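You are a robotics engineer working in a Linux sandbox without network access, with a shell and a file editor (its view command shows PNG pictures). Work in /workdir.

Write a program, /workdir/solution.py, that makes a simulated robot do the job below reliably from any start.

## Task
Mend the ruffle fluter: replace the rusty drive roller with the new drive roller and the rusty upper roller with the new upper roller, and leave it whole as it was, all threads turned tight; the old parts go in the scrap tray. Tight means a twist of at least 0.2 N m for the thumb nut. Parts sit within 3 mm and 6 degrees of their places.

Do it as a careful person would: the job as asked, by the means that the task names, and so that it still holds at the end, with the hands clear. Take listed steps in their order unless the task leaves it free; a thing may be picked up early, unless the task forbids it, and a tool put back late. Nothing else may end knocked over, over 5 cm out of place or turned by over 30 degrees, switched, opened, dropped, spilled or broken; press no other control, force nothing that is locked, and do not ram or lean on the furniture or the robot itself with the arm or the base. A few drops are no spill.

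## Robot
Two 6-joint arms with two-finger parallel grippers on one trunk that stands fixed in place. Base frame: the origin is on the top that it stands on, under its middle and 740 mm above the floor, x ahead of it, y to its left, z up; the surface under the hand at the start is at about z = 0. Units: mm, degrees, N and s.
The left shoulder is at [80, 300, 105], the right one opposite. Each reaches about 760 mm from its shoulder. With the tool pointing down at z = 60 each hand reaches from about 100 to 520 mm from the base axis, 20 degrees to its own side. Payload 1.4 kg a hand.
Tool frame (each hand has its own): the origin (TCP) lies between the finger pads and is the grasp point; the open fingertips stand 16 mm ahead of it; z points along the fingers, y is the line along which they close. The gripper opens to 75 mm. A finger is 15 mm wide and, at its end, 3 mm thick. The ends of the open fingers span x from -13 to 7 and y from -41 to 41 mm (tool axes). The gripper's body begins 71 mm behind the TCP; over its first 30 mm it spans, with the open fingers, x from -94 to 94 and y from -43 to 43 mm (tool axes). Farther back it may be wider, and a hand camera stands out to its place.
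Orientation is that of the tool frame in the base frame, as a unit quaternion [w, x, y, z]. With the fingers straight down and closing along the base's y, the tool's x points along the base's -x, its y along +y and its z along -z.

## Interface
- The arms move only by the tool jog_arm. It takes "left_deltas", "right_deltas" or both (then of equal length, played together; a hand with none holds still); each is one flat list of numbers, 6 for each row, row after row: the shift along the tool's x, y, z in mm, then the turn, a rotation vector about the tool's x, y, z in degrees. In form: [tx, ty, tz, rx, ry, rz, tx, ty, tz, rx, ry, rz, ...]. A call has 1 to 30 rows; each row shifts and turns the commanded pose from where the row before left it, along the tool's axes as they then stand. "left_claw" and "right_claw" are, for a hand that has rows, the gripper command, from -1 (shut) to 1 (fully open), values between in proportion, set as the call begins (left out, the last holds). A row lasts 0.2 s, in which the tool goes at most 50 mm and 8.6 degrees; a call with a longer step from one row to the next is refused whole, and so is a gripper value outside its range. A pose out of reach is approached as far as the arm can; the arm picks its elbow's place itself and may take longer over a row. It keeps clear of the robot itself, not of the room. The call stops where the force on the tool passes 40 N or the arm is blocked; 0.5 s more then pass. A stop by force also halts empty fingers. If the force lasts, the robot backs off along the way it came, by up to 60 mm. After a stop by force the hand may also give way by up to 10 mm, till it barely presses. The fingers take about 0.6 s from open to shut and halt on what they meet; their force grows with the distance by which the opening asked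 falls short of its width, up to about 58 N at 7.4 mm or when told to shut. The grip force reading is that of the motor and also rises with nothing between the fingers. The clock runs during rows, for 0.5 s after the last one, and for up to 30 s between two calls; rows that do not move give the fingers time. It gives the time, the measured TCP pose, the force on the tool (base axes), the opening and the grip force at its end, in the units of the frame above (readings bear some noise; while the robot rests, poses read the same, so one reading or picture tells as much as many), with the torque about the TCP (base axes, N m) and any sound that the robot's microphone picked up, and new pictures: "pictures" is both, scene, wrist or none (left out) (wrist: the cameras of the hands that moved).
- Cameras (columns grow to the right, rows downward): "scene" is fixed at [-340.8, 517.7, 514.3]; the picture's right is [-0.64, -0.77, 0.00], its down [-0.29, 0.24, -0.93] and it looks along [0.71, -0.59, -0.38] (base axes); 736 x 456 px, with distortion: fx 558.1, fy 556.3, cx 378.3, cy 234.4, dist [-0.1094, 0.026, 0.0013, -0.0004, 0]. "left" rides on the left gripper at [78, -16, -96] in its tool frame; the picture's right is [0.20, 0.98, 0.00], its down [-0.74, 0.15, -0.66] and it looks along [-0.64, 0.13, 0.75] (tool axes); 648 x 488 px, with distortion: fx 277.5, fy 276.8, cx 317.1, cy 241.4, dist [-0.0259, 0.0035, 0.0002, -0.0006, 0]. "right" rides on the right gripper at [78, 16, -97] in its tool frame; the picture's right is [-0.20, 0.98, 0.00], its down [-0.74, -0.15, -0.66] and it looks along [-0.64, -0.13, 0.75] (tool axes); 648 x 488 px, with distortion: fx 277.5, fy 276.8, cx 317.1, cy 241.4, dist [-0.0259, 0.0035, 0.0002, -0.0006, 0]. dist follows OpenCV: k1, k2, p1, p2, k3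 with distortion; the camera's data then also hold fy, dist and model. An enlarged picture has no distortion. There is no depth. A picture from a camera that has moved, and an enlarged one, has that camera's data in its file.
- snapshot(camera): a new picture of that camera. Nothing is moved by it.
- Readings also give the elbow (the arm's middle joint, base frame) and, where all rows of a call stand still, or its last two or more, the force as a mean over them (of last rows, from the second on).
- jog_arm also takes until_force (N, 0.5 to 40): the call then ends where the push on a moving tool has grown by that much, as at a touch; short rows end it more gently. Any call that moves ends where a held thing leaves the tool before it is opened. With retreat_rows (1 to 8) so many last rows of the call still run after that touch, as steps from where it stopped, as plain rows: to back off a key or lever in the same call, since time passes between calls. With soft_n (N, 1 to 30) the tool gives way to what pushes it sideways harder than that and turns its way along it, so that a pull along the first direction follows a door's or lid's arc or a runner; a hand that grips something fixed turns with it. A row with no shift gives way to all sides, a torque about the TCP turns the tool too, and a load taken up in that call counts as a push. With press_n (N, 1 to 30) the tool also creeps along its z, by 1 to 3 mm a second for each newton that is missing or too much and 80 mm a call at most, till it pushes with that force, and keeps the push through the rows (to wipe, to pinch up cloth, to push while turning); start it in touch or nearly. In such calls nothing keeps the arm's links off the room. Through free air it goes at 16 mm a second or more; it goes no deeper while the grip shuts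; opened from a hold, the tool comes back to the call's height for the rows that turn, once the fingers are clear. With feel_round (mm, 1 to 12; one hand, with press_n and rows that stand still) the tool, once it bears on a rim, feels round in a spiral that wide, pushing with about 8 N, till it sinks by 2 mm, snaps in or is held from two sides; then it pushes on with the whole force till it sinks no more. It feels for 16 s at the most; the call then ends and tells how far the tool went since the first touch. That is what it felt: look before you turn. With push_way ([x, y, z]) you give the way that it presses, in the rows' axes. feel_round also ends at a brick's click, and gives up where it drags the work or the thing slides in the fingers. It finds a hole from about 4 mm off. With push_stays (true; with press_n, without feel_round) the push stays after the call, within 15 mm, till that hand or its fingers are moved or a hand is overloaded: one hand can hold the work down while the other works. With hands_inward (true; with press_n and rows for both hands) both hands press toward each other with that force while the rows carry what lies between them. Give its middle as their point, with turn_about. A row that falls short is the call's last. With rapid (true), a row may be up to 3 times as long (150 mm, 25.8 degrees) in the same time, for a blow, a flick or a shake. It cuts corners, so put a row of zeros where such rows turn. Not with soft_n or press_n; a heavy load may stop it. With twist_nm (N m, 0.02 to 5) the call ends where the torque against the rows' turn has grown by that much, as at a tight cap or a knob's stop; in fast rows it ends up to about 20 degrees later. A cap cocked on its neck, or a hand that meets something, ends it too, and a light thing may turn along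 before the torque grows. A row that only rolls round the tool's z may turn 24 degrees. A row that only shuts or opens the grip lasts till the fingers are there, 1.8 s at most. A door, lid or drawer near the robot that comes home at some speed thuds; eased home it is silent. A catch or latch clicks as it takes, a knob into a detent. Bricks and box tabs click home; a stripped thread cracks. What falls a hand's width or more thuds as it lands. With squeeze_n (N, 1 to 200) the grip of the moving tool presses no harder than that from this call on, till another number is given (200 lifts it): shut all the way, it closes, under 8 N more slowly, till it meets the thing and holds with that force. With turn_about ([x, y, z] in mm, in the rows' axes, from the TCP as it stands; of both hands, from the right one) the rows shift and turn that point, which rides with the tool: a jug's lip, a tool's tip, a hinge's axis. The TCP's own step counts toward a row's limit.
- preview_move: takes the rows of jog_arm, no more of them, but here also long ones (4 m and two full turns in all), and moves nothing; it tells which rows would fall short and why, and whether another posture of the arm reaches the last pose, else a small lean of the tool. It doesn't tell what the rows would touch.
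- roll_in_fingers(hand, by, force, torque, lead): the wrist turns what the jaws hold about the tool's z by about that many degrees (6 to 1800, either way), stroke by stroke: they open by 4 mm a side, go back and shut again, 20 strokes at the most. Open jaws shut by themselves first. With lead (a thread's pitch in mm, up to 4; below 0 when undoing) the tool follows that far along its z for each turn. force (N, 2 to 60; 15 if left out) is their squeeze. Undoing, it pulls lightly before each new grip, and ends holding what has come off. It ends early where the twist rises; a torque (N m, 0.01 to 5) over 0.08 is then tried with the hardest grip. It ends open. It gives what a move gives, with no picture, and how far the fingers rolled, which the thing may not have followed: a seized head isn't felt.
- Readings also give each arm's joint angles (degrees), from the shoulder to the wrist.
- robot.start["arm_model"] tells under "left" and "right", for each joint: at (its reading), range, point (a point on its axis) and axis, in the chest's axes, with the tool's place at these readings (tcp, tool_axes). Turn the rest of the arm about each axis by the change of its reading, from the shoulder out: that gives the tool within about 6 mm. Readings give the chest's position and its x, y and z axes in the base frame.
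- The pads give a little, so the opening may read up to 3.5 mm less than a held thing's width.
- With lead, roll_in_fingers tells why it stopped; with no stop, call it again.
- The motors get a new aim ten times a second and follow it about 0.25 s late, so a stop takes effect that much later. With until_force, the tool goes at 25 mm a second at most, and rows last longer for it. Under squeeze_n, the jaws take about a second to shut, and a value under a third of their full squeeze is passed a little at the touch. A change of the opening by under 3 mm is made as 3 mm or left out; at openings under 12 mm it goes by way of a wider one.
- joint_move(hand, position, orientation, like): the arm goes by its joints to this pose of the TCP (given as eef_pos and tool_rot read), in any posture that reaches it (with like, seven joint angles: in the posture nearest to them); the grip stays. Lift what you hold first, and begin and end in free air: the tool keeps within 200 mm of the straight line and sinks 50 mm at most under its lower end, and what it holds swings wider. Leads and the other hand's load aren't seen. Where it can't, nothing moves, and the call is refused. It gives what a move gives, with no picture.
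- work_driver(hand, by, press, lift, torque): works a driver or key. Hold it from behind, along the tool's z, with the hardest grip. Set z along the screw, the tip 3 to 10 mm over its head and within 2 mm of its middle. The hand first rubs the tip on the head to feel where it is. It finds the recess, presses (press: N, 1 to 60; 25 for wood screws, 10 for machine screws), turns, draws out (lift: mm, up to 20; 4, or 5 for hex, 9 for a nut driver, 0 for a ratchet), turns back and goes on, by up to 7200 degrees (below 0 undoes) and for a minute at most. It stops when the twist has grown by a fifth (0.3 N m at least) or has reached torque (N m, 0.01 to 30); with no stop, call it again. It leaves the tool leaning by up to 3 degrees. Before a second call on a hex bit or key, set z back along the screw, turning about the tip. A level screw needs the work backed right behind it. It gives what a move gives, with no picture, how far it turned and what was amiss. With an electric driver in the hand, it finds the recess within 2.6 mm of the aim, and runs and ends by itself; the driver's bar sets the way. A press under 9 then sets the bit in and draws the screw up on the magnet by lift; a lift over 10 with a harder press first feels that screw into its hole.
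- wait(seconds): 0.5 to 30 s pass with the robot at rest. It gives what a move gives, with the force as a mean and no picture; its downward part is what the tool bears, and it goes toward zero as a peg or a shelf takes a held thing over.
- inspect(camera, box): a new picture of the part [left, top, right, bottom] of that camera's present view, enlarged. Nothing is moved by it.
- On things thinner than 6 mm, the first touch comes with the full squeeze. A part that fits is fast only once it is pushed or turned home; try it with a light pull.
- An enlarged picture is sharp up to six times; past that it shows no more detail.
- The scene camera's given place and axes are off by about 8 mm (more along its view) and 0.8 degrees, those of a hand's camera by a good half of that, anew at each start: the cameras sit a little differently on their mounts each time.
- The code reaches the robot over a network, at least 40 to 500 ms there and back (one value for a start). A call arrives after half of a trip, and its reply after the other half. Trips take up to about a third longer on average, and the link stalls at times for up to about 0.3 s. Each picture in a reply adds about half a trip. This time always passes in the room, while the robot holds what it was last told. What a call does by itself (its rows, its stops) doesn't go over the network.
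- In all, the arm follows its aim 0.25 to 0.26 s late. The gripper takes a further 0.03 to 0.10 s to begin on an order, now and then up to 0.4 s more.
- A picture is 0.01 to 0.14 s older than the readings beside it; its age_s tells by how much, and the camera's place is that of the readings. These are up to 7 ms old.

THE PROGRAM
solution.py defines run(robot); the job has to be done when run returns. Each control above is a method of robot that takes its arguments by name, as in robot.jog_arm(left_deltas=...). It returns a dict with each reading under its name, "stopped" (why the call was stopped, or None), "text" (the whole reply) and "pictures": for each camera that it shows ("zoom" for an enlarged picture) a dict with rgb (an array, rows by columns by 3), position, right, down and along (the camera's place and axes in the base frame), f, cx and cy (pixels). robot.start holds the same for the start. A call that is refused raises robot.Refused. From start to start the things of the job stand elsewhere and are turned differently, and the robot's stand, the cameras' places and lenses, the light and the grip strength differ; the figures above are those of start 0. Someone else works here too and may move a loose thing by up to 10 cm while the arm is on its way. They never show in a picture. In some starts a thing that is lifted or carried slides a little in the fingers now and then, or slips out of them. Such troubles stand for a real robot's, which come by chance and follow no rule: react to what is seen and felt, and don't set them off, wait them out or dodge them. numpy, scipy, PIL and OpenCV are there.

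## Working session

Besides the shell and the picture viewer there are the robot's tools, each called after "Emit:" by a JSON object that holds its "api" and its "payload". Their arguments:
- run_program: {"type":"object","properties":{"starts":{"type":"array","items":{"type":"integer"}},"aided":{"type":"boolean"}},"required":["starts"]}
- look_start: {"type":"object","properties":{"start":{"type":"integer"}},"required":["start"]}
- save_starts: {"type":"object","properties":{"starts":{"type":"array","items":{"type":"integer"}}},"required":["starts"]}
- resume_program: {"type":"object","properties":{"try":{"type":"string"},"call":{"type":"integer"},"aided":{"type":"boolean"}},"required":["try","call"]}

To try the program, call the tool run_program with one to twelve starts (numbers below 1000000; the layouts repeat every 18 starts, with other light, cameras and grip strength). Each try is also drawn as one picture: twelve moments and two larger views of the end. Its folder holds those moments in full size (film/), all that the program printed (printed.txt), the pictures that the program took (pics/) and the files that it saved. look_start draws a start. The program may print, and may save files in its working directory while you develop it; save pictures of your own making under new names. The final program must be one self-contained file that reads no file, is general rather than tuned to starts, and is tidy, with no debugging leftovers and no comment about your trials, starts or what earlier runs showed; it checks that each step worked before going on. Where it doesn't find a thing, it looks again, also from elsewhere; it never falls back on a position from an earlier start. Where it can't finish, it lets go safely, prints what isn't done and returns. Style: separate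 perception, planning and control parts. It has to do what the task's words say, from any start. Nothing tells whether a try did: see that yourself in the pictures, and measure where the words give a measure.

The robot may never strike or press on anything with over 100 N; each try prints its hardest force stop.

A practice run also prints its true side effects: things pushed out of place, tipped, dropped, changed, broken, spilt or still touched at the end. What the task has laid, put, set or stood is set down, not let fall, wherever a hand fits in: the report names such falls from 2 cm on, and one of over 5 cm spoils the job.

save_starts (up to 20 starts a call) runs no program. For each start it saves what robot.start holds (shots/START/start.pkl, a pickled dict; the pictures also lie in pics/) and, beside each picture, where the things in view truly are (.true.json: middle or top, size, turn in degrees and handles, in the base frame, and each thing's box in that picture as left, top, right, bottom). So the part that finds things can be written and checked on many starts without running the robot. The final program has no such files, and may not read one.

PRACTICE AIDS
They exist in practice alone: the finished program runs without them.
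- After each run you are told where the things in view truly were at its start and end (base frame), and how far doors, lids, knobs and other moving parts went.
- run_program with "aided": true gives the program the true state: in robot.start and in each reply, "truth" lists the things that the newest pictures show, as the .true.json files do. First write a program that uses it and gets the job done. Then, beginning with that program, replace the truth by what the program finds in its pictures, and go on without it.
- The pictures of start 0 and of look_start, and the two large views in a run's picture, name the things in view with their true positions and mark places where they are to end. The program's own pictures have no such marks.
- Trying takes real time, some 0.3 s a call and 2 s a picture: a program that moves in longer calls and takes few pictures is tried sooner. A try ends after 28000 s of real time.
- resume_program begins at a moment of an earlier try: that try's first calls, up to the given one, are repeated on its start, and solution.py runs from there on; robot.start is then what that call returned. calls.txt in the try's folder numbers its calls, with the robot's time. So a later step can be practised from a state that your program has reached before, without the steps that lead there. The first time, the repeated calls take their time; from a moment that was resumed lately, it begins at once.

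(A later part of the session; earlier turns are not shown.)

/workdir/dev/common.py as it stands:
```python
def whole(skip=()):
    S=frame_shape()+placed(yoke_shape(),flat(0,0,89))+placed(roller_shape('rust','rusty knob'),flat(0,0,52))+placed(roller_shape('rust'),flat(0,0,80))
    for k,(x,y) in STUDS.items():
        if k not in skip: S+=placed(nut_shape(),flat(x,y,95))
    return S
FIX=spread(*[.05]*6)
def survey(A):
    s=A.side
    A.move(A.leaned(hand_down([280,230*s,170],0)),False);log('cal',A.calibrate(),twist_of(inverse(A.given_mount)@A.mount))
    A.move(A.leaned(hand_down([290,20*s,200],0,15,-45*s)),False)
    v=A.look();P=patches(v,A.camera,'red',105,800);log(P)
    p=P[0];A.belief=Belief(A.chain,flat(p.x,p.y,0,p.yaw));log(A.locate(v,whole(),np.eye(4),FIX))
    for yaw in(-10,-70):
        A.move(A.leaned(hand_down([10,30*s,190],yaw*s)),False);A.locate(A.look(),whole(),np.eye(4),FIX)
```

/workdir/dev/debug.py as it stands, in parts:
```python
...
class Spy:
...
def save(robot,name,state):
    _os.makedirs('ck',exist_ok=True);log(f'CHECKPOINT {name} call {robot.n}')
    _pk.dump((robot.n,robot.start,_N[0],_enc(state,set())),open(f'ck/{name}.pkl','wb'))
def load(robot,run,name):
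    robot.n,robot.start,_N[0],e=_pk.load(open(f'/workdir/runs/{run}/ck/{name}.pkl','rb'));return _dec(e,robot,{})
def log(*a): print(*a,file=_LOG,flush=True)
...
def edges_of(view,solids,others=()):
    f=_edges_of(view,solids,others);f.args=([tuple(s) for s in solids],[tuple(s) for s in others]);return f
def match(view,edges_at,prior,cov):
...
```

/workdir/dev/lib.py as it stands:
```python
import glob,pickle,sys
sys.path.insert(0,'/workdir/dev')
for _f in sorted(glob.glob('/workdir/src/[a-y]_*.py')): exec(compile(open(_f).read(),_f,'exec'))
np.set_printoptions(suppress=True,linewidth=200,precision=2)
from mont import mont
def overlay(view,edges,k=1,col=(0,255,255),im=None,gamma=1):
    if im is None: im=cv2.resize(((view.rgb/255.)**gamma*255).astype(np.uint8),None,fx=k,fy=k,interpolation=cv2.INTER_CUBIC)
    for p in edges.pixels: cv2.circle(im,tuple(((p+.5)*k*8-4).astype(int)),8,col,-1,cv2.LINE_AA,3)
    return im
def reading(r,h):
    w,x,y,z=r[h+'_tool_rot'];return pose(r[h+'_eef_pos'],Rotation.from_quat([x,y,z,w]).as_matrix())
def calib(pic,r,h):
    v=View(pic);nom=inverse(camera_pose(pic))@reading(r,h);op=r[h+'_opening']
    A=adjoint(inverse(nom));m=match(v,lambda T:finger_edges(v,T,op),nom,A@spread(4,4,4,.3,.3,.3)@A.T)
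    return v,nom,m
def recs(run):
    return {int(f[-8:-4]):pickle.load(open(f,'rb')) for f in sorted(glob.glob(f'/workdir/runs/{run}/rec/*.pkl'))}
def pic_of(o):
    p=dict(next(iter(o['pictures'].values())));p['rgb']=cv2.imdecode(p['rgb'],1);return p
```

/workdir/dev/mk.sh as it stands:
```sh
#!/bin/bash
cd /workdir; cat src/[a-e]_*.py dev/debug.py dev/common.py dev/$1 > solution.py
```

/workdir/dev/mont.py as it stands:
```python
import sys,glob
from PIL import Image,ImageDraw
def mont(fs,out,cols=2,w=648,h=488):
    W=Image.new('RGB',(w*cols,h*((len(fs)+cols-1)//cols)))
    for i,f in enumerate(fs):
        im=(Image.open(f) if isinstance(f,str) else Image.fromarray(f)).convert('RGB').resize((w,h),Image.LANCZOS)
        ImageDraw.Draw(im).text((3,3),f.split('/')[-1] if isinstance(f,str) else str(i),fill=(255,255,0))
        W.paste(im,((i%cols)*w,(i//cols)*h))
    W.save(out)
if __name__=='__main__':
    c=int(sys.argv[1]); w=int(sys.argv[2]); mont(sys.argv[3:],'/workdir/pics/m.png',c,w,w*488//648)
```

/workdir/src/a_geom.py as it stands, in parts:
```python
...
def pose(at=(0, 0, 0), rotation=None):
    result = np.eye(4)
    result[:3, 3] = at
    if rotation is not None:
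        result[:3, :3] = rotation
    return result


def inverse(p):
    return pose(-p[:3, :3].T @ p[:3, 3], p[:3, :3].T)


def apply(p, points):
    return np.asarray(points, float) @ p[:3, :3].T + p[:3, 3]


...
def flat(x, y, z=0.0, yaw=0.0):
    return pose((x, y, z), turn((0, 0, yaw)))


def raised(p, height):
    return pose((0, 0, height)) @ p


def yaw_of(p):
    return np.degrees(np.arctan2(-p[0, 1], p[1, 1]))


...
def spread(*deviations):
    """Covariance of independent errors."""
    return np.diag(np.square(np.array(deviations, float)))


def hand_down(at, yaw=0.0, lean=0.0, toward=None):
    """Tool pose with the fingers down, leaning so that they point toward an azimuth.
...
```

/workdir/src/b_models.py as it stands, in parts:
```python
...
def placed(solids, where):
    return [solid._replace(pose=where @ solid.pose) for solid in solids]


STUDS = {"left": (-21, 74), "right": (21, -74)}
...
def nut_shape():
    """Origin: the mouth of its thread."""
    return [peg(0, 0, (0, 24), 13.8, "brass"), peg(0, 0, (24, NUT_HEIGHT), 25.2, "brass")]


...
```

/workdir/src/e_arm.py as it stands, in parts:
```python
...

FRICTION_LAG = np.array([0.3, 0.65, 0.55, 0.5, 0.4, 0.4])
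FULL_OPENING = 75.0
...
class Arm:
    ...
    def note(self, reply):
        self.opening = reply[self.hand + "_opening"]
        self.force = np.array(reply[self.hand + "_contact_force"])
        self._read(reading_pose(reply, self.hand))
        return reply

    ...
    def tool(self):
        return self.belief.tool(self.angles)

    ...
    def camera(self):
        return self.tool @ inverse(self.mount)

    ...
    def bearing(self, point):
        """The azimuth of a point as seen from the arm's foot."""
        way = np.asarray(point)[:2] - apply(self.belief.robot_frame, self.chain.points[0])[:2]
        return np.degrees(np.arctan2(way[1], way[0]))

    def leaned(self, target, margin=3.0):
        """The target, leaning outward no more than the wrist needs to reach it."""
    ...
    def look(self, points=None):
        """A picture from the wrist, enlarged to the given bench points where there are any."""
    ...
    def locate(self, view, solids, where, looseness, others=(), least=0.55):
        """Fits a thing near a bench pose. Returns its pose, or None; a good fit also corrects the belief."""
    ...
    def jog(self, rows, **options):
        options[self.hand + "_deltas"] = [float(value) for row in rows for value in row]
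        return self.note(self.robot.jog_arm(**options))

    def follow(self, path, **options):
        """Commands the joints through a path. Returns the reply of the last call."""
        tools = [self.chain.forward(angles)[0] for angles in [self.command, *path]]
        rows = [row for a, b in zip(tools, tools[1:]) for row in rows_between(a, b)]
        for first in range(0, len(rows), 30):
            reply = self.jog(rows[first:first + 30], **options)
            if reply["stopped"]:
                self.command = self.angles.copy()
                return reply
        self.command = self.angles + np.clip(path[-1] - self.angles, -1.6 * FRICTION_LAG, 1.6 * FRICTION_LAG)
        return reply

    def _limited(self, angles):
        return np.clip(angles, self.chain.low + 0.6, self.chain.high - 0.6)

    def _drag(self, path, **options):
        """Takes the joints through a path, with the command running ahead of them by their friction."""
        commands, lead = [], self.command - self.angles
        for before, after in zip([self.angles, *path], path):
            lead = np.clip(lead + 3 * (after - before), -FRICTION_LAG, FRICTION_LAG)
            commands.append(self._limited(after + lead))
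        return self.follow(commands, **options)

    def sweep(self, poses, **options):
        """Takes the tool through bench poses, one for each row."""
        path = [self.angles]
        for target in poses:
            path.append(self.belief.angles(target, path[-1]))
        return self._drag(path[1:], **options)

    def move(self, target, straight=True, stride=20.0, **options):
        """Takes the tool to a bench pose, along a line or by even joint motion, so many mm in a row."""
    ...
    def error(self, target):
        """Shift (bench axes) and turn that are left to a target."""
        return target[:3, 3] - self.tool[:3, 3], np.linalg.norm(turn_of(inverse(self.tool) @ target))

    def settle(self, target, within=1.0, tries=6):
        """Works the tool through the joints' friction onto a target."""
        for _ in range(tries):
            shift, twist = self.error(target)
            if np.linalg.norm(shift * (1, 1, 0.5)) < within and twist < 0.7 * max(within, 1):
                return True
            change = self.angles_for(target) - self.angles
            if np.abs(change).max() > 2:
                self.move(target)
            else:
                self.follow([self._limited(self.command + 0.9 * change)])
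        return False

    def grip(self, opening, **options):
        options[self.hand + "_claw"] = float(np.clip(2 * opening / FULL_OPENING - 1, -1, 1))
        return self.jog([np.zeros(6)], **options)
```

```bash
cd /workdir && python3 - <<'E'
s=open('src/e_arm.py').read()
s=s.replace("FRICTION_LAG = np.array([0.3, 0.65, 0.55, 0.5, 0.4, 0.4])","FRICTION_LAG = np.array([0.24, 0.72, 0.54, 0.5, 0.42, 0.38])")
s=s.replace('''        self.command = self.angles + np.clip(path[-1] - self.angles, -1.6 * FRICTION_LAG, 1.6 * FRICTION_LAG)
        return reply
''','''        self.command = path[-1]
        return reply

    def _reckon_command(self, lead, doubt):
        """In free air the command is ahead of the joints by their friction only: more than that is drift."""
        ahead = np.clip(self.command - self.angles, lead - doubt * FRICTION_LAG, lead + doubt * FRICTION_LAG)
        self.command = self.angles + ahead
''')
s=s.replace('''    def _drag(self, path, **options):''','''    def _drag(self, path, touching=False, **options):''')
s=s.replace('''        return self.follow(commands, **options)
''','''        reply = self.follow(commands, **options)
        if not touching and not reply["stopped"]:
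            self._reckon_command(lead, 0.5)
        return reply
''')
s=s.replace('''                self.follow([self._limited(self.command + 0.9 * change)])
''','''                self.follow([self._limited(self.command + 0.9 * change)])
                self._reckon_command(0, 1.6)
''')
open('src/e_arm.py','w').write(s)
E
cat >> dev/common.py <<'E'
def about(x,y,z,yaw,lean): return hand_down([x,y,z],yaw,lean)@pose((-1.5,0,-10))
def cube(p,r): return np.array(p)+r*np.array([(a,b,c) for a in(-1,1) for b in(-1,1) for c in(-1,1)])
def tr(robot,name): return [(t['centre'],t['yaw'],t['tilt']) for t in robot.truth if name in t['name'] and 'centre' in t]
E
cat > dev/e9.py <<'E'
def run(robot):
    robot=Spy(robot);A,z=load(robot,'011_start6','end');x,y=STUDS['left'];mid=A.bearing([x,y]);L=5;H=64
    A.look(cube([x,y,115],22))
    A.move(raised(A.tool,10),stride=4);A.look(cube([x,y,120],25));log(tr(robot,'nut'))
    A.move(raised(A.tool,12),stride=4);A.look(cube([x,y,125],30));log(tr(robot,'nut'))
    A.move(about(x,y,160,mid+H,L));A.locate(A.look(),whole(['left']),np.eye(4),FIX)
    save(robot,'up',A)
    for yaw,d in((mid+H,(40,10)),(mid,(35,-20)),(mid-60,(0,-40))):
        A.move(A.leaned(about(x+d[0],y+d[1],175,yaw,L)));A.locate(A.look(),whole(['left']),np.eye(4),FIX)
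        v=A.look(cube([x,y,100],12));log('cam',A.camera.tolist());_pk.dump((v,A.camera) and (v.rgb,v.focal,v.centre,A.camera),open(f'stud{robot.n}.pkl','wb'))
E
dev/mk.sh e9.py
```

```text
(no output)
```

Emit:
{"api": "resume_program", "payload": {"try": "011_start6", "call": 135, "aided": true}}

```text
start 6: the program ran to its end; ended at 302 s after 16 calls; force stops 0; side effects: fluter nut1 is still touched; picture: runs/012_start6/film.png
truly, at the start (base frame, mm): new drive roller middle [290.0, 249.0, 35.0], turned -167.0 degrees; new upper roller middle [366.0, 277.0, 35.0], turned -167.0 degrees; fluter yoke middle [310.0, 0.0, 101.0], turned -90.0 degrees; thumb nut middle [289.0, 74.0, 112.0], turned -90.0 degrees; thumb nut middle [331.0, -74.0, 112.0], turned -90.0 degrees; rusty drive roller middle [310.0, -10.0, 52.0], turned 179.0 degrees; rusty upper roller middle [310.0, 0.0, 80.0], turned -177.0 degrees; scrap tray top [310.0, -290.0, 4.0], turned -90.0 degrees; roller cradle middle [326.0, 268.0, 19.0], turned -77.0 degrees; scrap tray middle [310.0, -290.0, 15.0], turned -90.0 degrees; leaflet middle [559.0, 47.0, 133.0], turned -95.0 degrees; fabric remnant middle [345.0, 610.0, 15.0], turned -88.0 degrees; fabric remnant middle [345.0, -610.0, 15.0], turned -93.0 degrees; fabric remnant middle [625.0, 610.0, 15.0], turned -91.0 degrees; fabric remnant middle [625.0, -610.0, 15.0], turned -87.0 degrees
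truly, at the end (base frame, mm): new drive roller middle [290.0, 249.0, 35.0], turned -167.0 degrees; new upper roller middle [366.0, 277.0, 35.0], turned -167.0 degrees; fluter yoke middle [310.0, 0.0, 101.0], turned -90.0 degrees; thumb nut middle [290.0, 31.0, 161.0], turned -32.0 degrees; thumb nut middle [331.0, -74.0, 112.0], turned -90.0 degrees; rusty drive roller middle [310.0, -10.0, 52.0], turned 179.0 degrees; rusty upper roller middle [310.0, 0.0, 80.0], turned -177.0 degrees; scrap tray top [310.0, -290.0, 4.0], turned -90.0 degrees; scrap tray middle [310.0, -290.0, 15.0], turned -90.0 degrees; leaflet middle [559.0, 47.0, 133.0], turned -95.0 degrees; roller cradle middle [326.0, 268.0, 19.0], turned -77.0 degrees; fabric remnant middle [345.0, -610.0, 15.0], turned -93.0 degrees; fabric remnant middle [625.0, -610.0, 15.0], turned -87.0 degrees
```

```bash
cd /workdir; ls runs; tail -3 runs/011*/calls.txt;  head -3 runs/011*/calls.txt; cat runs/012*/log.txt | cut -c1-200; python3 dev/mont.py 3 600 runs/012*/pics/*zoom.png
```

```text
002_start1
003_start3
004_start11
005_start11
006_start11
007_start11
008_start1
008_start5
009_start6
010_start6
011_start6
012_start6
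133 277.7 s inspect
134 279.7 s jog_arm
135 284.1 s jog_arm
1 2.3 s jog_arm
2 2.5 s inspect
3 5.7 s jog_arm
  #137 t285.9 jog_arm {'left_deltas': (3, [-2.9, -3.9, -7.2, -0.0, 0.0, 0.0])} -> p[289.1, 75.4, 154.6] F[0.4, -0.6, -1.0] M[-0.03, -0.09, -0.04] op24.9 g25.7  
[([289.0, 73.0, 132.0], 91.0, 1), ([331.0, -74.0, 112.0], -90.0, 0)]
  #139 t287.9 jog_arm {'left_deltas': (4, [-0.7, -0.2, -10.7, 0.1, -0.1, -0.0])} -> p[288.7, 76.6, 165.7] F[-5.7, 4.1, -5.4] M[-0.07, -0.12, 0.0] op24.9 g25.8  
[([289.0, 74.0, 144.0], 91.0, 1), ([331.0, -74.0, 112.0], -90.0, 0)]
  #141 t289.3 jog_arm {'left_deltas': (1, [0.4, -0.0, -5.1, -0.1, 1.1, 0.6])} -> p[288.4, 75.4, 171.7] F[-4.1, 4.1, -3.6] M[0.0, -0.06, 0.03] op24.9 g25.6  
  fit45 score 0.79 n543 f278 d[ 4.3  1.7  0.   0.  -0.4  0.1] sd[0.1 0.1 0.2 0.1 0.1 0.1] 0.5s
CHECKPOINT up call 142
  #143 t291.8 jog_arm {'left_deltas': (3, [-47.7, -5.0, -10.0, 5.5, -4.2, -0.3])} -> p[329.4, 86.8, 183.2] F[-5.0, 2.4, -5.4] M[0.03, -0.06, 0.07] op24.9 g25.8  
  fit46 score 0.85 n361 f278 d[ 1.6 -0.7 -0.4 -0.1 -0.2  0.1] sd[0.2 0.1 0.3 0.1 0.1 0.1] 0.3s
cam [[-0.5138999006955445, 0.5330696088787269, 0.6721188021138754, -62.33453629540085], [0.850656515789509, 0.4179129812937301, 0.31895490623446976, 42.72727148019194], [-0.1108620052586205, 0.7356531
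  #146 t296.0 jog_arm {'left_deltas': (11, [2.5, -28.0, 3.3, 5.5, 0.9, 64.4])} -> p[327.4, 58.5, 184.6] F[-3.8, 3.8, -3.4] M[0.04, -0.06, 0.07] op24.9 g26.1  
  fit47 score 0.79 n691 f278 d[-1.1 -0.8  0.2 -0.1  0.1  0.2] sd[0.1 0.1 0.2 0.1 0.1 0. ] 0.5s
cam [[0.5421827698788158, 0.5392609377624833, 0.6443876822612787, -65.10049828597334], [0.8395155567046191, -0.3153653837484297, -0.4424458212980882, 108.86580293624866], [-0.03537617980320981, 0.7808
  #149 t300.5 jog_arm {'left_deltas': (11, [-10.3, -41.0, -1.7, 6.0, -1.6, 59.8])} -> p[290.5, 33.5, 183.2] F[0.3, -0.3, -1.2] M[0.0, -0.01, 0.06] op24.9 g25.6  
  fit48 score 0.65 n588 f278 d[-1.1 -0.2  0.2  0.   0.1 -0.1] sd[0.1 0.2 0.3 0.1 0.1 0.1] 0.4s
cam [[0.9974909345927103, -0.07071618819703059, -0.00332507627638256, -24.937592841856986], [-0.047962978139657365, -0.640505636363154, -0.766454227279755, 127.22036917629612], [0.05207099128436426, 0
```

```bash
cd /workdir; ls runs/012*/pics | tr '\n' ' '; python3 dev/mont.py 3 600 runs/012*/pics/*zoom.png
```

```text
170_zoom.json 170_zoom.png 173_zoom.json 173_zoom.png 175_zoom.json 175_zoom.png 177_left.json 177_left.png 179_left.json 179_left.png 180_zoom.json 180_zoom.png 182_left.json 182_left.png 183_zoom.json 183_zoom.png 185_left.json 185_left.png 186_zoom.json 186_zoom.png 
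```

View /workdir/pics/m.png

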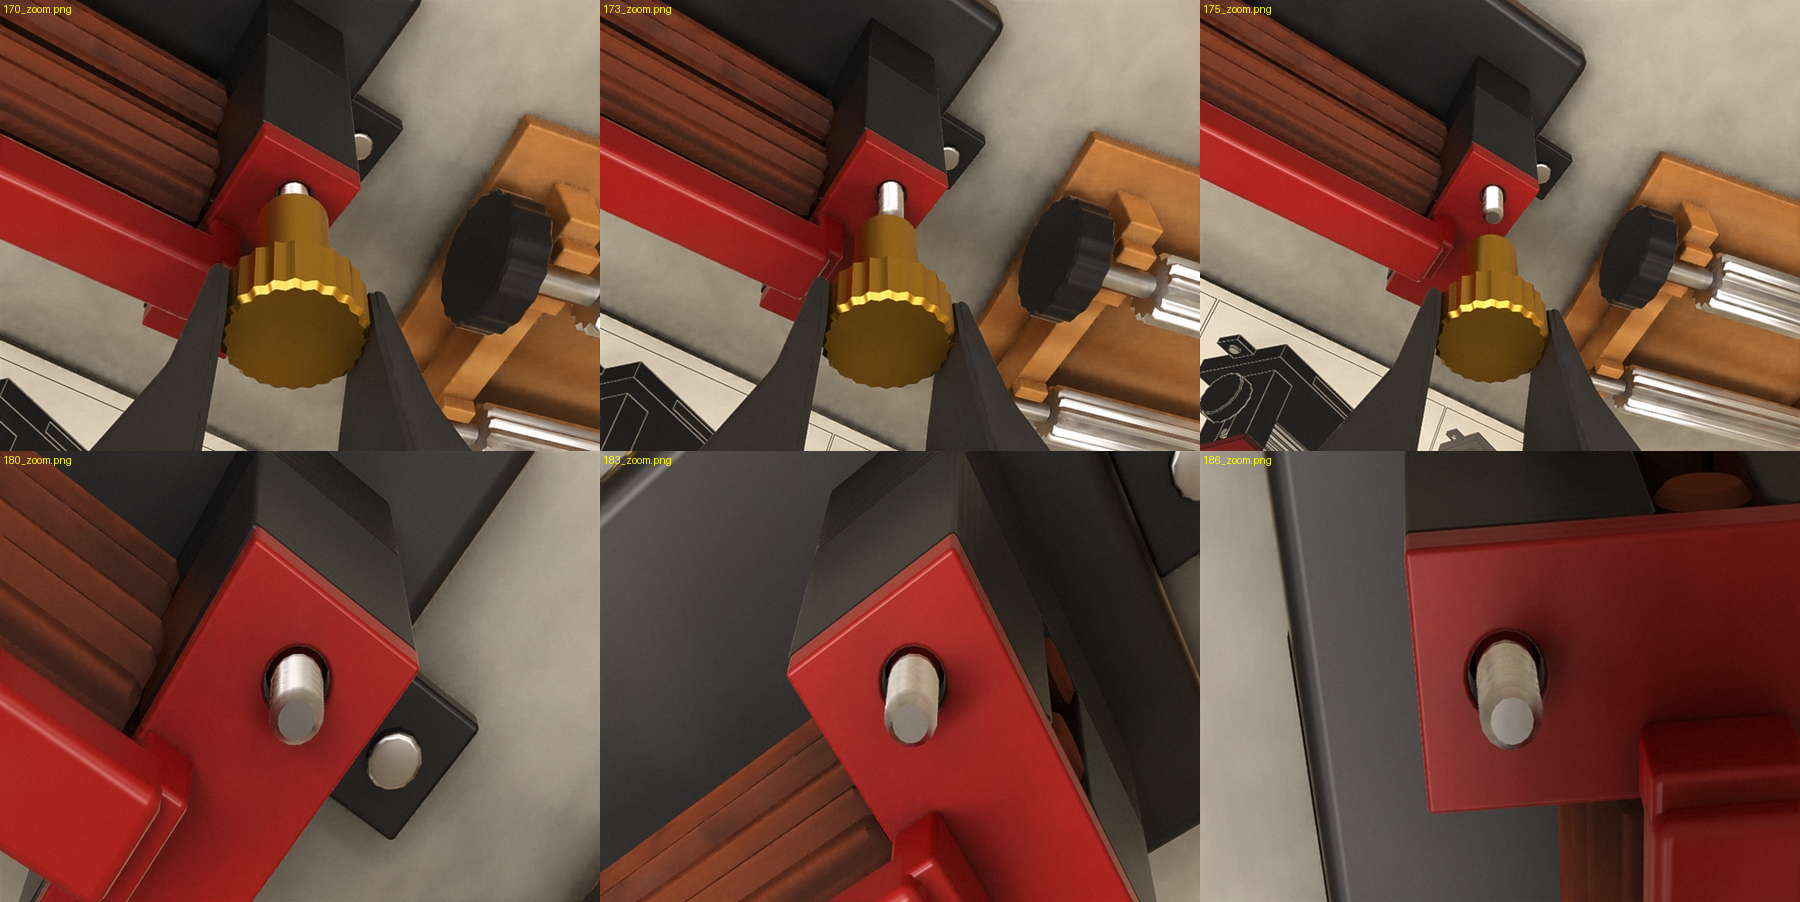

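```bash
cd /workdir/dev && cat > t6.py <<'E'
from lib import *
fs=sorted(glob.glob('/workdir/runs/012_start6/stud*.pkl'))
tips=[(295,268),(311,271),(312,270)];holes=[(296,232),(314,230),(307,220)];hw=[68,66,77];sw=[55,54,64];tw=[36,37,43]
for f,t,h,a,b,c in zip(fs,tips,holes,hw,sw,tw):
    rgb,foc,cen,cam=pickle.load(open(f,'rb'));k=rgb.shape[1]/600
    ray=lambda p:cam[:3,:3]@np.r_[(np.array(p)*k-cen)/foc,1]
    o=cam[:3,3];r=ray(h);H=o+r*(95-o[2])/r[2];d=(95-o[2])/r[2]
    r=ray(t);s=(H[:2]-o[:2])@r[:2]/(r[:2]@r[:2])
    print(H,o+s*r,'hole',a*k*d/foc,'stud',b*k*s/foc,'tip',c*k*s/foc)
E
python3 t6.py
```

```text
[-20.96  73.86  95.  ] [-20.92  73.81 106.92] hole 7.946278471687936 stud 6.0932624590100595 tip 3.9883172458974934
[-21.06  74.44  95.  ] [-21.03  74.48 107.37] hole 7.877113116404187 stud 6.110222200560574 tip 4.186633730013726
[-20.63  74.55  95.  ] [-20.74  74.54 108.32] hole 7.682078603526534 stud 6.018353065332089 tip 4.043580965769998
```

```bash
cd /workdir
cat > dev/e10.py <<'E'
def inhand(A,solids,guess,cov,others=()):
    v=A.look(apply(A.tool@guess,cube([0,0,15],22)))
    m=match(v,edges_of(v,solids,placed(others,inverse(A.camera))),A.mount@guess,cov)
    return inverse(A.mount)@m.pose
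def run(robot):
    robot=Spy(robot);A,z=load(robot,'011_start6','end');x,y=STUDS['left'];mid=A.bearing([x,y]);L=5;H=64
    G=inverse(about(0,0,29,0,L))
    A.move(raised(A.tool,22),stride=6)
    A.move(about(x+20,y,165,mid,L));A.move(about(x,y,150,mid+H,L))
    A.locate(A.look(),whole(['left']),np.eye(4),FIX)
    G=inhand(A,nut_shape(),G,spread(3,.5,3,.5,3,.01),whole(['left']));log('G',G,'nut',(A.tool@G)[:3,2:].T,tr(robot,'nut'))
    def at(z,yaw,dx=0,dy=0): return flat(x+dx,y+dy,z,yaw)@inverse(G)
    A.move(at(112,mid+H));A.locate(A.look(),whole(['left']),np.eye(4),FIX);A.settle(at(112,mid+H),.6);log('err',A.error(at(112,mid+H)))
    for dx,dy in((3,0),(0,3),(-2,0),(0,-2),(0,0)):
        A.settle(at(111,mid+H,dx,dy),.6);log('above',dx,dy,(A.tool@G)[:3,3])
        A.move(at(97,mid+H,dx,dy),stride=3,touching=True);log('down',(A.tool@G)[:3,3]);A.look(cube([x,y,115],22));log(tr(robot,'nut')[0])
        if dx or dy: A.move(at(113,mid+H,dx,dy),stride=5)
    z=101
    for i in range(22):
        r=A.sweep([at(z-4,mid+H-2*H*s) for s in np.linspace(0,1,18)[1:]],touching=True,twist_nm=.3);log('turned',(A.tool@G)[:3,3],yaw_of(A.tool@G)-mid,r['stopped'])
        if r['stopped'] or abs(yaw_of(A.tool@G)-mid+H)>5: break
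        A.grip(44);z-=.355
        A.sweep([at(z,mid-H+2*H*s) for s in np.linspace(0,1,18)[1:]])
        if i%3==0: A.look(cube([x,y,115],22));log(tr(robot,'nut')[0])
        log('before',A.error(at(z,mid+H)))
        A.grip(0,squeeze_n=25)
    A.look(cube([x,y,115],22));log(tr(robot,'nut')[0]);save(robot,'tight',(A,G))
    for k in range(2):
        A.note(robot.wait(seconds=.5))
        for j in range(8):
            A.jog([[0,0,0,0,0,2 if k==0 else -2]]);log(yaw_of(A.tool@G)-mid)
        A.look(cube([x,y,115],22));log(tr(robot,'nut')[0])
E
dev/mk.sh e10.py
```

```text
(no output)
```

Emit:
{"api": "resume_program", "payload": {"try": "011_start6", "call": 135, "aided": true}}

```text
start 6: the program ran to its end; ended at 570 s after 150 calls; force stops 0; side effects: fluter nut1 is still touched; picture: runs/013_start6/film.png
truly, at the start (base frame, mm): new drive roller middle [290.0, 249.0, 35.0], turned -167.0 degrees; new upper roller middle [366.0, 277.0, 35.0], turned -167.0 degrees; fluter yoke middle [310.0, 0.0, 101.0], turned -90.0 degrees; thumb nut middle [289.0, 74.0, 112.0], turned -90.0 degrees; thumb nut middle [331.0, -74.0, 112.0], turned -90.0 degrees; rusty drive roller middle [310.0, -10.0, 52.0], turned 179.0 degrees; rusty upper roller middle [310.0, 0.0, 80.0], turned -177.0 degrees; scrap tray top [310.0, -290.0, 4.0], turned -90.0 degrees; roller cradle middle [326.0, 268.0, 19.0], turned -77.0 degrees; scrap tray middle [310.0, -290.0, 15.0], turned -90.0 degrees; leaflet middle [559.0, 47.0, 133.0], turned -95.0 degrees; fabric remnant middle [345.0, 610.0, 15.0], turned -88.0 degrees; fabric remnant middle [345.0, -610.0, 15.0], turned -93.0 degrees; fabric remnant middle [625.0, 610.0, 15.0], turned -91.0 degrees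; fabric remnant middle [625.0, -610.0, 15.0], turned -87.0 degrees
truly, at the end (base frame, mm): new drive roller middle [290.0, 249.0, 35.0], turned -167.0 degrees; new upper roller middle [366.0, 277.0, 35.0], turned -167.0 degrees; fluter yoke middle [310.0, 0.0, 101.0], turned -90.0 degrees; thumb nut middle [289.0, 74.0, 112.0], turned 76.0 degrees; thumb nut middle [331.0, -74.0, 112.0], turned -90.0 degrees; rusty drive roller middle [310.0, -10.0, 52.0], turned 179.0 degrees; rusty upper roller middle [310.0, 0.0, 80.0], turned -177.0 degrees; scrap tray top [310.0, -290.0, 4.0], turned -90.0 degrees; scrap tray middle [310.0, -290.0, 15.0], turned -90.0 degrees; roller cradle middle [326.0, 268.0, 19.0], turned -77.0 degrees; leaflet middle [559.0, 47.0, 133.0], turned -95.0 degrees; fabric remnant middle [345.0, -610.0, 15.0], turned -93.0 degrees; fabric remnant middle [625.0, -610.0, 15.0], turned -87.0 degrees
```

```bash
cd /workdir; cat > dev/lg.sh <<'E'
#!/bin/bash
sed -e "s/'\(left\|right\)_deltas'://; s/jog_arm //; s/\(_claw': -\?[01]\.[0-9]\?[0-9]\?\)[0-9]*/\1/; s/np.float64//g; s/array//g; s/(1, \[0.0, 0.0, 0.0, 0.0, 0.0, 0.0\])//" "$@" | cut -c1-${W:-220}
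E
chmod +x dev/lg.sh; dev/lg.sh runs/013*/log.txt | grep -v "claw" | awk 'NR<100 || NR>135'
```

```text
  #136 t285.6 { (4, [-3.4, -3.8, -19.0, -0.1, 0.1, 0.0])} -> p[288.4, 76.5, 167.6] F[-2.8, 2.4, -3.1] M[-0.01, -0.09, -0.02] op24.9 g25.6  
  #137 t288.6 { (11, [-23.9, 2.8, -5.7, 6.1, -0.1, 65.0])} -> p[312.9, 72.6, 176.0] F[0.5, -0.6, -0.7] M[0.08, -0.02, 0.08] op24.9 g25.3  
  #138 t291.6 { (11, [27.2, -2.1, 9.2, -7.1, -0.0, -64.6])} -> p[285.7, 75.1, 160.6] F[5.3, -3.3, 3.5] M[-0.04, 0.07, -0.07] op24.9 g25.3  
  fit45 score 0.74 n525 f278 d[ 4.8  2.7 -1.1  0.3 -0.5  0.1] sd[0.2 0.1 0.2 0.1 0.1 0.1] 0.5s
  fit46 score 0.95 n38 f881 d[ 1.   0.1 -1.  -0.  -0.8  0. ] sd[0.8 0.3 0.9 0.5 1.2 0. ] 0.0s
G [[-1.    0.   -0.07  3.13]
 [ 0.    1.    0.    0.12]
 [ 0.07  0.   -1.   39.93]
 [ 0.    0.    0.    1.  ]] nut [[ -0.    -0.     1.  ]
 [-25.89  72.37 120.5 ]] [([284.0, 72.0, 138.0], 91.0, 1), ([331.0, -74.0, 112.0], -90.0, 0)]
  #141 t294.0 { (1, [-2.6, -0.3, 14.5, -0.5, 1.6, 0.3])} -> p[289.3, 76.6, 154.3] F[2.4, -3.0, 3.0] M[0.1, 0.02, 0.1] op24.9 g25.8  
  fit47 score 0.73 n490 f278 d[-0.6 -0.  -0.5 -0.  -0.  -0. ] sd[0.1 0.1 0.2 0.1 0.1 0.1] 0.4s
  #143 t295.9 { (1, [-0.6, -0.3, 1.8, -0.0, 0.1, 0.1])} -> p[290.3, 77.3, 152.0] F[-0.3, 0.4, 1.6] M[0.1, 0.01, 0.06] op24.9 g25.3  
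  #144 t296.9 { (1, [0.4, -0.6, 0.5, 0.0, 0.1, 0.1])} -> p[290.1, 77.1, 151.9] F[-1.3, -0.5, 1.5] M[0.07, 0.05, 0.02] op24.9 g25.6  
  #145 t297.9 { (1, [0.3, -0.6, 0.4, 0.0, 0.1, 0.1])} -> p[290.1, 77.2, 151.9] F[0.0, -0.1, 0.8] M[0.07, 0.0, 0.02] op24.9 g25.6  
  #146 t298.9 { (1, [0.3, -0.6, 0.4, 0.0, 0.1, 0.1])} -> p[290.2, 76.0, 148.8] F[3.3, -3.1, 2.5] M[0.19, 0.02, -0.01] op24.9 g25.5  
  #147 t299.9 { (1, [0.0, 0.3, -2.1, 0.1, -0.3, -0.1])} -> p[290.5, 76.1, 148.7] F[3.0, -3.6, 0.9] M[0.04, 0.02, -0.01] op24.9 g25.3  
  #148 t300.9 { (1, [0.3, 0.3, -2.2, 0.1, -0.3, -0.2])} -> p[290.0, 75.8, 148.7] F[-2.1, 1.5, -2.7] M[0.0, -0.04, 0.01] op24.9 g25.9  
err (([-0.16,  0.4 ,  2.45]), (0.5047722536474988))
  #149 t301.8 { (1, [-2.6, -0.4, -1.2, 0.1, -0.4, -0.2])} -> p[290.9, 76.0, 148.6] F[-1.3, -0.2, -1.1] M[0.02, -0.02, -0.01] op24.9 g25.7  
  #150 t302.8 { (1, [-2.0, -0.2, -1.3, 0.1, -0.2, -0.1])} -> p[293.4, 75.9, 151.2] F[-3.6, 1.8, -3.9] M[-0.04, 0.01, 0.02] op24.9 g25.2  
  #151 t303.9 { (1, [0.5, 1.0, 1.6, -0.4, 0.1, 0.2])} -> p[293.8, 76.2, 151.1] F[-4.3, 1.9, -4.1] M[-0.04, -0.1, 0.07] op24.9 g25.6  
  #152 t304.9 { (1, [0.9, 0.9, 1.5, -0.3, 0.1, 0.1])} -> p[293.4, 76.2, 150.4] F[1.6, -2.5, 1.3] M[-0.01, -0.01, -0.03] op24.9 g26.2  
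  #153 t305.8 { (1, [0.5, 0.5, 0.5, -0.2, 0.1, 0.1])} -> p[292.7, 76.7, 150.4] F[-0.7, -0.1, -0.8] M[-0.03, 0.0, 0.04] op24.9 g26.0  
above 3 0 [-17.96  74.25 111.66]
  #154 t307.6 { (5, [1.3, -0.5, 11.1, 0.9, -0.7, 0.5])} -> p[291.8, 76.5, 146.2] F[3.0, -3.0, 8.1] M[0.16, 0.03, -0.01] op24.9 g25.4  
down [-17.8   73.89 106.84]
([292.0, 74.0, 124.0], 91.0, 2)
  #156 t309.3 { (2, [-0.8, -1.2, -14.8, -0.9, 0.6, 0.2])} -> p[292.2, 75.7, 153.3] F[-6.6, 5.3, -6.3] M[-0.1, -0.09, 0.0] op24.9 g25.3  
  #157 t310.3 { (1, [2.4, 3.5, 3.5, -0.3, 0.3, -0.1])} -> p[291.1, 76.5, 151.5] F[4.1, -1.5, 2.2] M[-0.03, 0.03, 0.04] op24.9 g25.2  
  #158 t311.3 { (1, [1.2, 2.2, 1.2, -0.0, 0.0, -0.1])} -> p[288.0, 79.4, 147.1] F[4.4, -3.7, 2.4] M[0.04, 0.07, 0.02] op24.9 g26.0  
  #159 t312.2 { (1, [-1.1, -1.0, -2.8, 0.8, -0.5, -0.1])} -> p[288.4, 79.2, 147.4] F[3.1, -2.4, 0.2] M[0.02, 0.09, 0.0] op24.9 g25.9  
  #160 t313.2 { (1, [-0.6, -0.7, -2.5, 0.7, -0.3, -0.0])} -> p[288.5, 79.2, 149.3] F[1.1, -1.7, -0.2] M[0.02, 0.01, 0.01] op24.9 g25.5  
  #161 t314.2 { (1, [-0.5, -0.6, -1.0, 0.4, -0.2, -0.0])} -> p[289.2, 78.6, 150.1] F[1.7, -1.6, -0.3] M[-0.05, 0.03, 0.01] op24.9 g25.8  
above 0 3 [-21.17  76.77 110.56]
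  #162 t316.0 { (5, [0.5, 1.7, 14.6, -0.2, 0.1, -0.3])} -> p[288.6, 79.5, 146.4] F[4.3, -3.8, 5.5] M[0.11, -0.05, -0.03] op24.9 g25.6  
down [-20.93  76.56 107.19]
([289.0, 77.0, 124.0], 91.0, 2)
  #164 t317.6 { (2, [-1.4, -0.8, -13.3, -1.1, 0.9, 0.2])} -> p[290.0, 79.3, 154.0] F[-5.6, 4.2, -4.8] M[-0.09, -0.12, 0.05] op24.9 g25.1  
  #165 t318.6 { (1, [2.8, -1.5, 4.1, -0.3, 0.1, -0.0])} -> p[289.6, 78.2, 153.9] F[0.7, -0.4, -0.2] M[0.04, 0.0, -0.02] op24.9 g25.5  
  #166 t319.6 { (1, [2.9, -1.1, 3.7, -0.4, 0.2, 0.0])} -> p[287.1, 78.0, 151.5] F[1.7, 0.6, 1.4] M[0.03, 0.05, -0.05] op24.9 g25.2  
  #167 t320.6 { (1, [1.5, -2.6, 1.2, 0.1, -0.1, 0.1])} -> p[285.1, 74.9, 149.2] F[0.3, 1.0, -0.2] M[0.04, 0.06, -0.02] op24.9 g25.5  
  #168 t321.5 { (1, [-1.0, -0.6, -0.7, 0.4, -0.2, 0.0])} -> p[285.1, 74.8, 149.2] F[-1.3, 0.4, 0.4] M[0.07, 0.06, -0.01] op24.9 g25.6  
  #169 t322.5 { (1, [-1.0, -0.4, -0.6, 0.4, -0.3, -0.1])} -> p[286.8, 73.6, 149.0] F[-2.7, 2.1, -1.3] M[0.02, 0.05, 0.02] op24.9 g25.9  
  #170 t323.5 { (1, [0.0, 1.2, -0.9, 0.0, -0.0, 0.0])} -> p[286.6, 73.5, 149.0] F[0.5, 0.0, -0.5] M[-0.01, 0.1, 0.0] op24.9 g25.1  
above -2 0 [-22.63  72.79 110.01]
  #171 t325.3 { (5, [-0.5, 2.1, 7.2, 0.9, -0.8, -0.1])} -> p[286.5, 75.1, 146.5] F[2.5, -2.3, 6.0] M[0.13, -0.01, 0.0] op24.9 g25.3  
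down [-22.46  72.88 107.24]
([286.0, 72.0, 124.0], 91.0, 2)
  #173 t326.9 { (2, [-2.1, -0.3, -13.8, -1.1, 0.7, 0.3])} -> p[287.7, 74.5, 152.6] F[-3.5, 2.6, -3.7] M[-0.04, -0.01, 0.02] op24.9 g24.9  
  #174 t327.9 { (1, [-0.5, -0.9, 2.9, -0.7, 0.5, 0.1])} -> p[288.6, 74.7, 151.1] F[-6.0, 4.2, -4.3] M[-0.1, -0.04, -0.01] op24.9 g25.6  
  #175 t328.8 { (1, [0.1, -0.7, 1.6, 0.1, 0.1, -0.2])} -> p[288.6, 74.5, 150.3] F[-2.0, 2.0, -2.4] M[-0.01, -0.01, 0.06] op24.9 g26.2  
  #176 t329.8 { (1, [-0.0, -0.6, 0.7, 0.1, 0.0, -0.2])} -> p[288.7, 74.3, 150.4] F[0.5, -0.6, 0.2] M[0.01, 0.07, 0.02] op24.9 g25.6  
  #177 t330.8 { (1, [-0.1, -0.4, 0.7, 0.0, 0.0, -0.1])} -> p[288.6, 74.2, 150.3] F[0.6, -0.1, -0.8] M[0.03, 0.04, -0.04] op24.9 g25.6  
  #178 t331.8 { (1, [-0.1, -0.4, 0.6, 0.0, 0.0, -0.1])} -> p[289.0, 73.9, 149.7] F[-2.3, 2.0, -1.7] M[0.06, 0.07, -0.01] op24.9 g25.1  
above 0 -2 [-20.78  72.19 111.23]
  #179 t333.6 { (5, [2.5, 1.4, 7.5, 1.3, -0.5, -0.2])} -> p[287.5, 74.3, 146.4] F[2.3, -1.8, 6.9] M[0.12, 0.03, -0.04] op24.9 g25.4  
down [-21.98  72.45 106.96]
([287.0, 72.0, 124.0], 91.0, 1)
  #181 t335.2 { (2, [-1.4, -0.9, -14.9, -0.9, 0.5, 0.4])} -> p[288.2, 74.1, 152.3] F[-3.3, 3.0, -2.8] M[-0.01, -0.04, -0.03] op24.9 g25.6  
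  #182 t336.2 { (1, [-0.8, 1.3, 2.7, -0.3, 0.2, -0.0])} -> p[289.5, 73.5, 152.1] F[-1.9, 0.5, -0.6] M[0.01, -0.03, 0.04] op24.9 g25.7  
  #183 t337.2 { (1, [-0.1, 2.3, 2.5, -0.2, 0.0, -0.2])} -> p[289.8, 75.9, 150.5] F[-0.7, 0.8, -0.7] M[0.0, 0.0, 0.01] op24.9 g25.2  
  #184 t338.1 { (1, [-0.4, 0.5, 0.6, 0.2, -0.2, 0.0])} -> p[288.3, 77.5, 147.4] F[1.6, -0.9, 1.1] M[0.02, 0.03, 0.01] op24.9 g24.9  
  #185 t339.1 { (1, [-1.5, -1.3, -2.5, 0.7, -0.4, 0.0])} -> p[288.8, 77.6, 147.4] F[-1.6, 0.2, -1.5] M[0.01, 0.01, 0.03] op24.9 g25.4  
  #186 t340.1 { (1, [-1.0, -1.2, -2.3, 0.7, -0.4, 0.0])} -> p[291.2, 76.5, 148.3] F[-3.5, 0.5, -3.4] M[-0.01, -0.05, 0.11] op24.9 g25.7  
  #187 t341.1 { (1, [0.9, 0.3, -1.9, -0.0, -0.1, 0.1])} -> p[291.1, 76.7, 148.7] F[0.9, -1.7, -1.7] M[0.03, -0.02, 0.01] op24.9 g26.0  
above 0 0 [-19.96  74.09 109.42]
  #188 t342.9 { (5, [2.8, 0.4, 13.9, -0.1, -0.3, -0.3])} -> p[288.6, 75.5, 140.7] F[5.1, -2.8, 3.4] M[0.37, 0.29, -0.04] op24.9 g25.6  
down [-20.72  74.19 101.22]
([289.0, 74.0, 118.0], 92.0, 0)
  #190 t348.1 {'twist_nm': 0.3,  (18, [5.9, -7.0, 0.8, 9.8, 1.1, 128.7])} -> p[290.1, 74.2, 139.4] F[2.9, -1.7, 2.2] M[0.14, 0.21, 0.06] op24.9 g25.9  
turned [-21.72  73.38 101.71] -63.829430760354725 None
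  #192 t353.7 { (18, [10.4, 8.9, -6.3, -10.3, 0.9, -128.7])} -> p[286.7, 74.7, 144.3] F[1.4, -1.6, -0.1] M[-0.08, -0.05, -0.04] op43.8 g0.1  
([289.0, 74.0, 118.0], -36.0, 0)
before (([ 2.99,  2.67, -4.69]), (0.8088344210264139))
  #195 t360.5 {'twist_nm': 0.3,  (17, [1.5, -9.6, 7.7, 10.2, 0.6, 128.3])} -> p[291.0, 77.6, 142.0] F[1.9, -1.6, 2.9] M[-0.07, -0.08, 0.1] op25.2 g20.6  
turned [-20.65  77.13 104.44] -62.90645534537147 None
  #197 t365.9 { (17, [8.8, 9.0, -6.8, -10.5, 1.0, -128.3])} -> p[287.7, 72.8, 142.5] F[3.6, -2.9, 1.6] M[-0.1, -0.03, -0.07] op44.1 g0.0  
before (([ 2.05,  4.49, -4.02]), (1.0302945769601186))
  #199 t372.5 {'twist_nm': 0.3,  (17, [1.2, -8.5, 6.8, 10.2, 0.6, 128.2])} -> p[290.9, 77.0, 140.5] F[5.8, -5.2, 6.1] M[0.19, 0.21, 0.11] op25.2 g21.6  
turned [-21.02  76.38 102.8 ] -63.01514794493485 None
  #201 t377.9 { (17, [8.6, 9.2, -7.3, -10.6, 0.9, -128.3])} -> p[286.8, 74.5, 141.2] F[-1.3, -0.8, -1.9] M[-0.09, -0.13, -0.07] op44.1 g0.0  
before (([ 2.96,  2.72, -2.98]), (0.5060113048123285))
  #203 t384.0 {'twist_nm': 0.3,  (17, [1.2, -9.7, 6.2, 10.5, 0.4, 128.4])} -> p[291.0, 76.6, 139.5] F[5.7, -5.0, 4.8] M[0.08, 0.28, 0.12] op24.9 g21.6  
turned [-20.83  76.11 101.81] -63.172615486793504 None
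  #205 t389.5 { (17, [8.9, 8.5, -6.5, -10.4, 1.0, -128.3])} -> p[287.8, 74.0, 141.2] F[3.0, -1.5, 0.1] M[-0.16, -0.02, -0.08] op44.1 g0.0  
([289.0, 74.0, 117.0], -57.0, 0)
before (([ 1.29,  3.17, -2.59]), (0.7392308501239678))
  #208 t396.1 {'twist_nm': 0.3,  (17, [1.5, -9.2, 6.2, 10.3, 0.5, 128.3])} -> p[290.9, 76.4, 139.6] F[5.3, -5.1, 5.8] M[0.07, 0.15, 0.07] op24.9 g21.4  
turned [-21.1   75.76 101.9 ] -63.43249069695608 None
  #210 t401.6 { (17, [8.7, 9.1, -7.0, -10.5, 1.0, -128.3])} -> p[288.1, 73.1, 141.0] F[1.7, -1.7, 0.0] M[-0.11, -0.03, -0.06] op44.1 g0.1  
before (([ 1.65,  4.17, -3.53]), (0.8573915966377883))
  #212 t407.8 {'twist_nm': 0.3,  (17, [2.2, -8.3, 7.2, 10.1, 0.7, 128.3])} -> p[291.1, 76.3, 139.8] F[6.7, -4.7, 6.5] M[0.11, 0.23, 0.09] op25.2 g22.1  
turned [-20.77  75.71 102.1 ] -63.01106545924769 None
  #214 t413.2 { (17, [8.6, 9.0, -7.1, -10.5, 0.9, -128.3])} -> p[288.5, 73.7, 140.8] F[3.6, -2.8, 0.6] M[-0.09, -0.03, -0.08] op44.1 g0.1  
before (([ 1.32,  3.49, -3.62]), (0.7430104953222065))
  #216 t419.4 {'twist_nm': 0.3,  (17, [2.0, -8.3, 8.4, 10.1, 0.6, 128.3])} -> p[290.3, 76.1, 138.9] F[-1.2, 0.5, 0.8] M[-0.05, -0.07, 0.11] op25.2 g22.3  
turned [-21.45  75.33 101.24] -63.2530008886002 None
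  #218 t424.7 { (17, [8.9, 8.7, -6.6, -10.4, 1.0, -128.4])} -> p[287.3, 75.1, 138.3] F[1.9, -2.4, 0.1] M[-0.07, -0.07, -0.05] op44.1 g0.1  
  #255 t526.6 {'twist_nm': 0.3,  (17, [1.4, -9.4, 5.8, 10.4, 0.4, 128.3])} -> p[290.8, 76.6, 134.7] F[5.2, -4.5, 5.2] M[0.09, 0.26, 0.07] op25.2 g22.5  
turned [-20.75  75.99  97.07] -63.31385210383864 None
  #257 t532.0 { (17, [9.1, 8.3, -6.0, -10.3, 1.1, -128.3])} -> p[287.4, 74.1, 135.6] F[2.2, -1.7, 1.7] M[-0.11, 0.02, -0.06] op44.1 g0.1  
([289.0, 74.0, 112.0], -138.0, 0)
before (([ 2.17,  3.26, -2.05]), (0.5850725199630655))
  #260 t539.2 {'twist_nm': 0.3,  (17, [1.7, -9.6, 5.8, 10.4, 0.5, 128.3])} -> p[290.9, 77.5, 133.2] F[-1.6, 0.2, -0.3] M[-0.05, -0.13, 0.14] op25.2 g23.0  
turned [-21.01  77.12  95.52] -62.77016973174777 None
  #262 t544.6 { (17, [9.0, 8.9, -6.6, -10.5, 1.0, -128.3])} -> p[287.2, 75.3, 135.0] F[-0.6, 0.3, -2.0] M[-0.11, -0.07, -0.11] op44.1 g0.1  
before (([ 2.52,  1.93, -1.76]), (0.4595336246502261))
  #264 t550.8 {'twist_nm': 0.3,  (17, [1.5, -9.3, 6.4, 10.3, 0.5, 128.3])} -> p[291.6, 75.1, 134.1] F[1.1, 0.0, 1.1] M[0.28, -0.01, -0.1] op24.9 g21.0 stopped in row 9 (left hand): the torque grew by the amount asked; th
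turned [-18.25  72.89  96.19] 9.730808451387126 stopped in row 9 (left hand): the torque grew by the amount asked; the commanded pose is now the measured one
([289.0, 74.0, 112.0], 70.0, 0)
CHECKPOINT tight call 265
  #266 t552.5 wait {'seconds': 0.5} -> p[398.8, -294.1, 120.8] F[-0.1, -0.6, -0.4] M[0.01, 0.0, 0.02] op75.0 g0.1  
  #267 t553.4 { (1, [0.0, 0.0, 0.0, 0.0, 0.0, 2.0])} -> p[291.2, 74.7, 134.1] F[-1.5, 0.5, 0.2] M[-0.02, -0.04, 0.14] op24.9 g20.4  
9.363855051932994
  #268 t554.4 { (1, [0.0, 0.0, 0.0, 0.0, 0.0, 2.0])} -> p[290.8, 74.5, 134.3] F[-4.8, 0.9, 0.2] M[0.2, -0.12, 0.34] op24.9 g21.1  
9.001831714394726
  #269 t555.3 { (1, [0.0, 0.0, 0.0, 0.0, 0.0, 2.0])} -> p[290.8, 74.5, 134.3] F[-1.6, 0.1, -0.1] M[0.16, -0.05, 0.3] op24.9 g21.6  
7.553889886922526
  #270 t556.3 { (1, [0.0, 0.0, 0.0, 0.0, 0.0, 2.0])} -> p[290.6, 74.6, 134.2] F[-3.8, 1.2, -0.4] M[0.15, -0.14, 0.35] op24.9 g21.0  
5.124139724340829
  #271 t557.3 { (1, [0.0, 0.0, 0.0, 0.0, 0.0, 2.0])} -> p[290.7, 74.6, 134.3] F[0.3, -0.3, 0.6] M[0.06, 0.01, 0.23] op24.9 g21.1  
3.3878934984791726
  #272 t558.2 { (1, [0.0, 0.0, 0.0, 0.0, 0.0, 2.0])} -> p[290.6, 74.6, 134.3] F[1.2, -0.4, 1.1] M[0.02, 0.02, 0.22] op24.9 g21.0  
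0.8236556228433258
  #273 t559.2 { (1, [0.0, 0.0, 0.0, 0.0, 0.0, 2.0])} -> p[290.6, 74.5, 134.2] F[1.4, -1.0, 0.7] M[-0.03, 0.05, 0.25] op24.9 g20.9  
-0.9643410254736509
  #274 t560.2 { (1, [0.0, 0.0, 0.0, 0.0, 0.0, 2.0])} -> p[290.7, 74.4, 134.3] F[1.8, -1.5, 1.1] M[-0.02, 0.07, 0.27] op24.9 g21.2  
-2.8588020405787873
([289.0, 74.0, 112.0], 68.0, 0)
  #276 t561.9 wait {'seconds': 0.5} -> p[398.8, -294.1, 120.8] F[-0.9, 0.5, 0.1] M[-0.01, 0.01, -0.02] op75.0 g0.1  
  #277 t562.9 { (1, [0.0, 0.0, 0.0, 0.0, 0.0, -2.0])} -> p[290.8, 74.5, 134.2] F[-0.8, 0.1, 0.7] M[-0.04, 0.0, 0.06] op24.9 g20.7  
-2.9955110425065996
  #278 t563.9 { (1, [0.0, 0.0, 0.0, 0.0, 0.0, -2.0])} -> p[291.3, 75.0, 134.2] F[0.0, 1.2, -0.3] M[-0.17, 0.15, -0.16] op24.9 g21.5  
-2.749961370188828
  #279 t564.8 { (1, [0.0, 0.0, 0.0, 0.0, 0.0, -2.0])} -> p[291.6, 75.4, 134.1] F[0.6, 2.2, -0.5] M[-0.15, 0.17, -0.21] op24.9 g20.8  
-2.074965342711984
  #280 t565.8 { (1, [0.0, 0.0, 0.0, 0.0, 0.0, -2.0])} -> p[291.6, 75.6, 134.0] F[-1.0, 3.1, 0.4] M[-0.16, 0.06, -0.24] op24.9 g20.8  
-0.5973048653409023
  #281 t566.7 { (1, [0.0, 0.0, 0.0, 0.0, 0.0, -2.0])} -> p[291.6, 75.6, 134.1] F[-0.9, 1.8, 1.0] M[-0.08, -0.02, -0.31] op24.9 g21.5  
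1.5309017443840034
  #282 t567.7 { (1, [0.0, 0.0, 0.0, 0.0, 0.0, -2.0])} -> p[291.6, 75.6, 134.1] F[0.5, 1.2, 0.2] M[-0.05, 0.07, -0.26] op24.9 g20.6  
3.3810581437009617
  #283 t568.7 { (1, [0.0, 0.0, 0.0, 0.0, 0.0, -2.0])} -> p[291.6, 75.6, 134.1] F[-0.2, 1.7, -0.4] M[-0.11, 0.01, -0.27] op24.9 g20.6  
5.600797619386313
  #284 t569.8 { (1, [0.0, 0.0, 0.0, 0.0, 0.0, -2.0])} -> p[291.7, 75.7, 134.3] F[2.7, -2.9, 3.3] M[-0.16, 0.15, -0.3] op24.9 g20.9  
7.767881720783578
([289.0, 74.0, 112.0], 76.0, 0)
```

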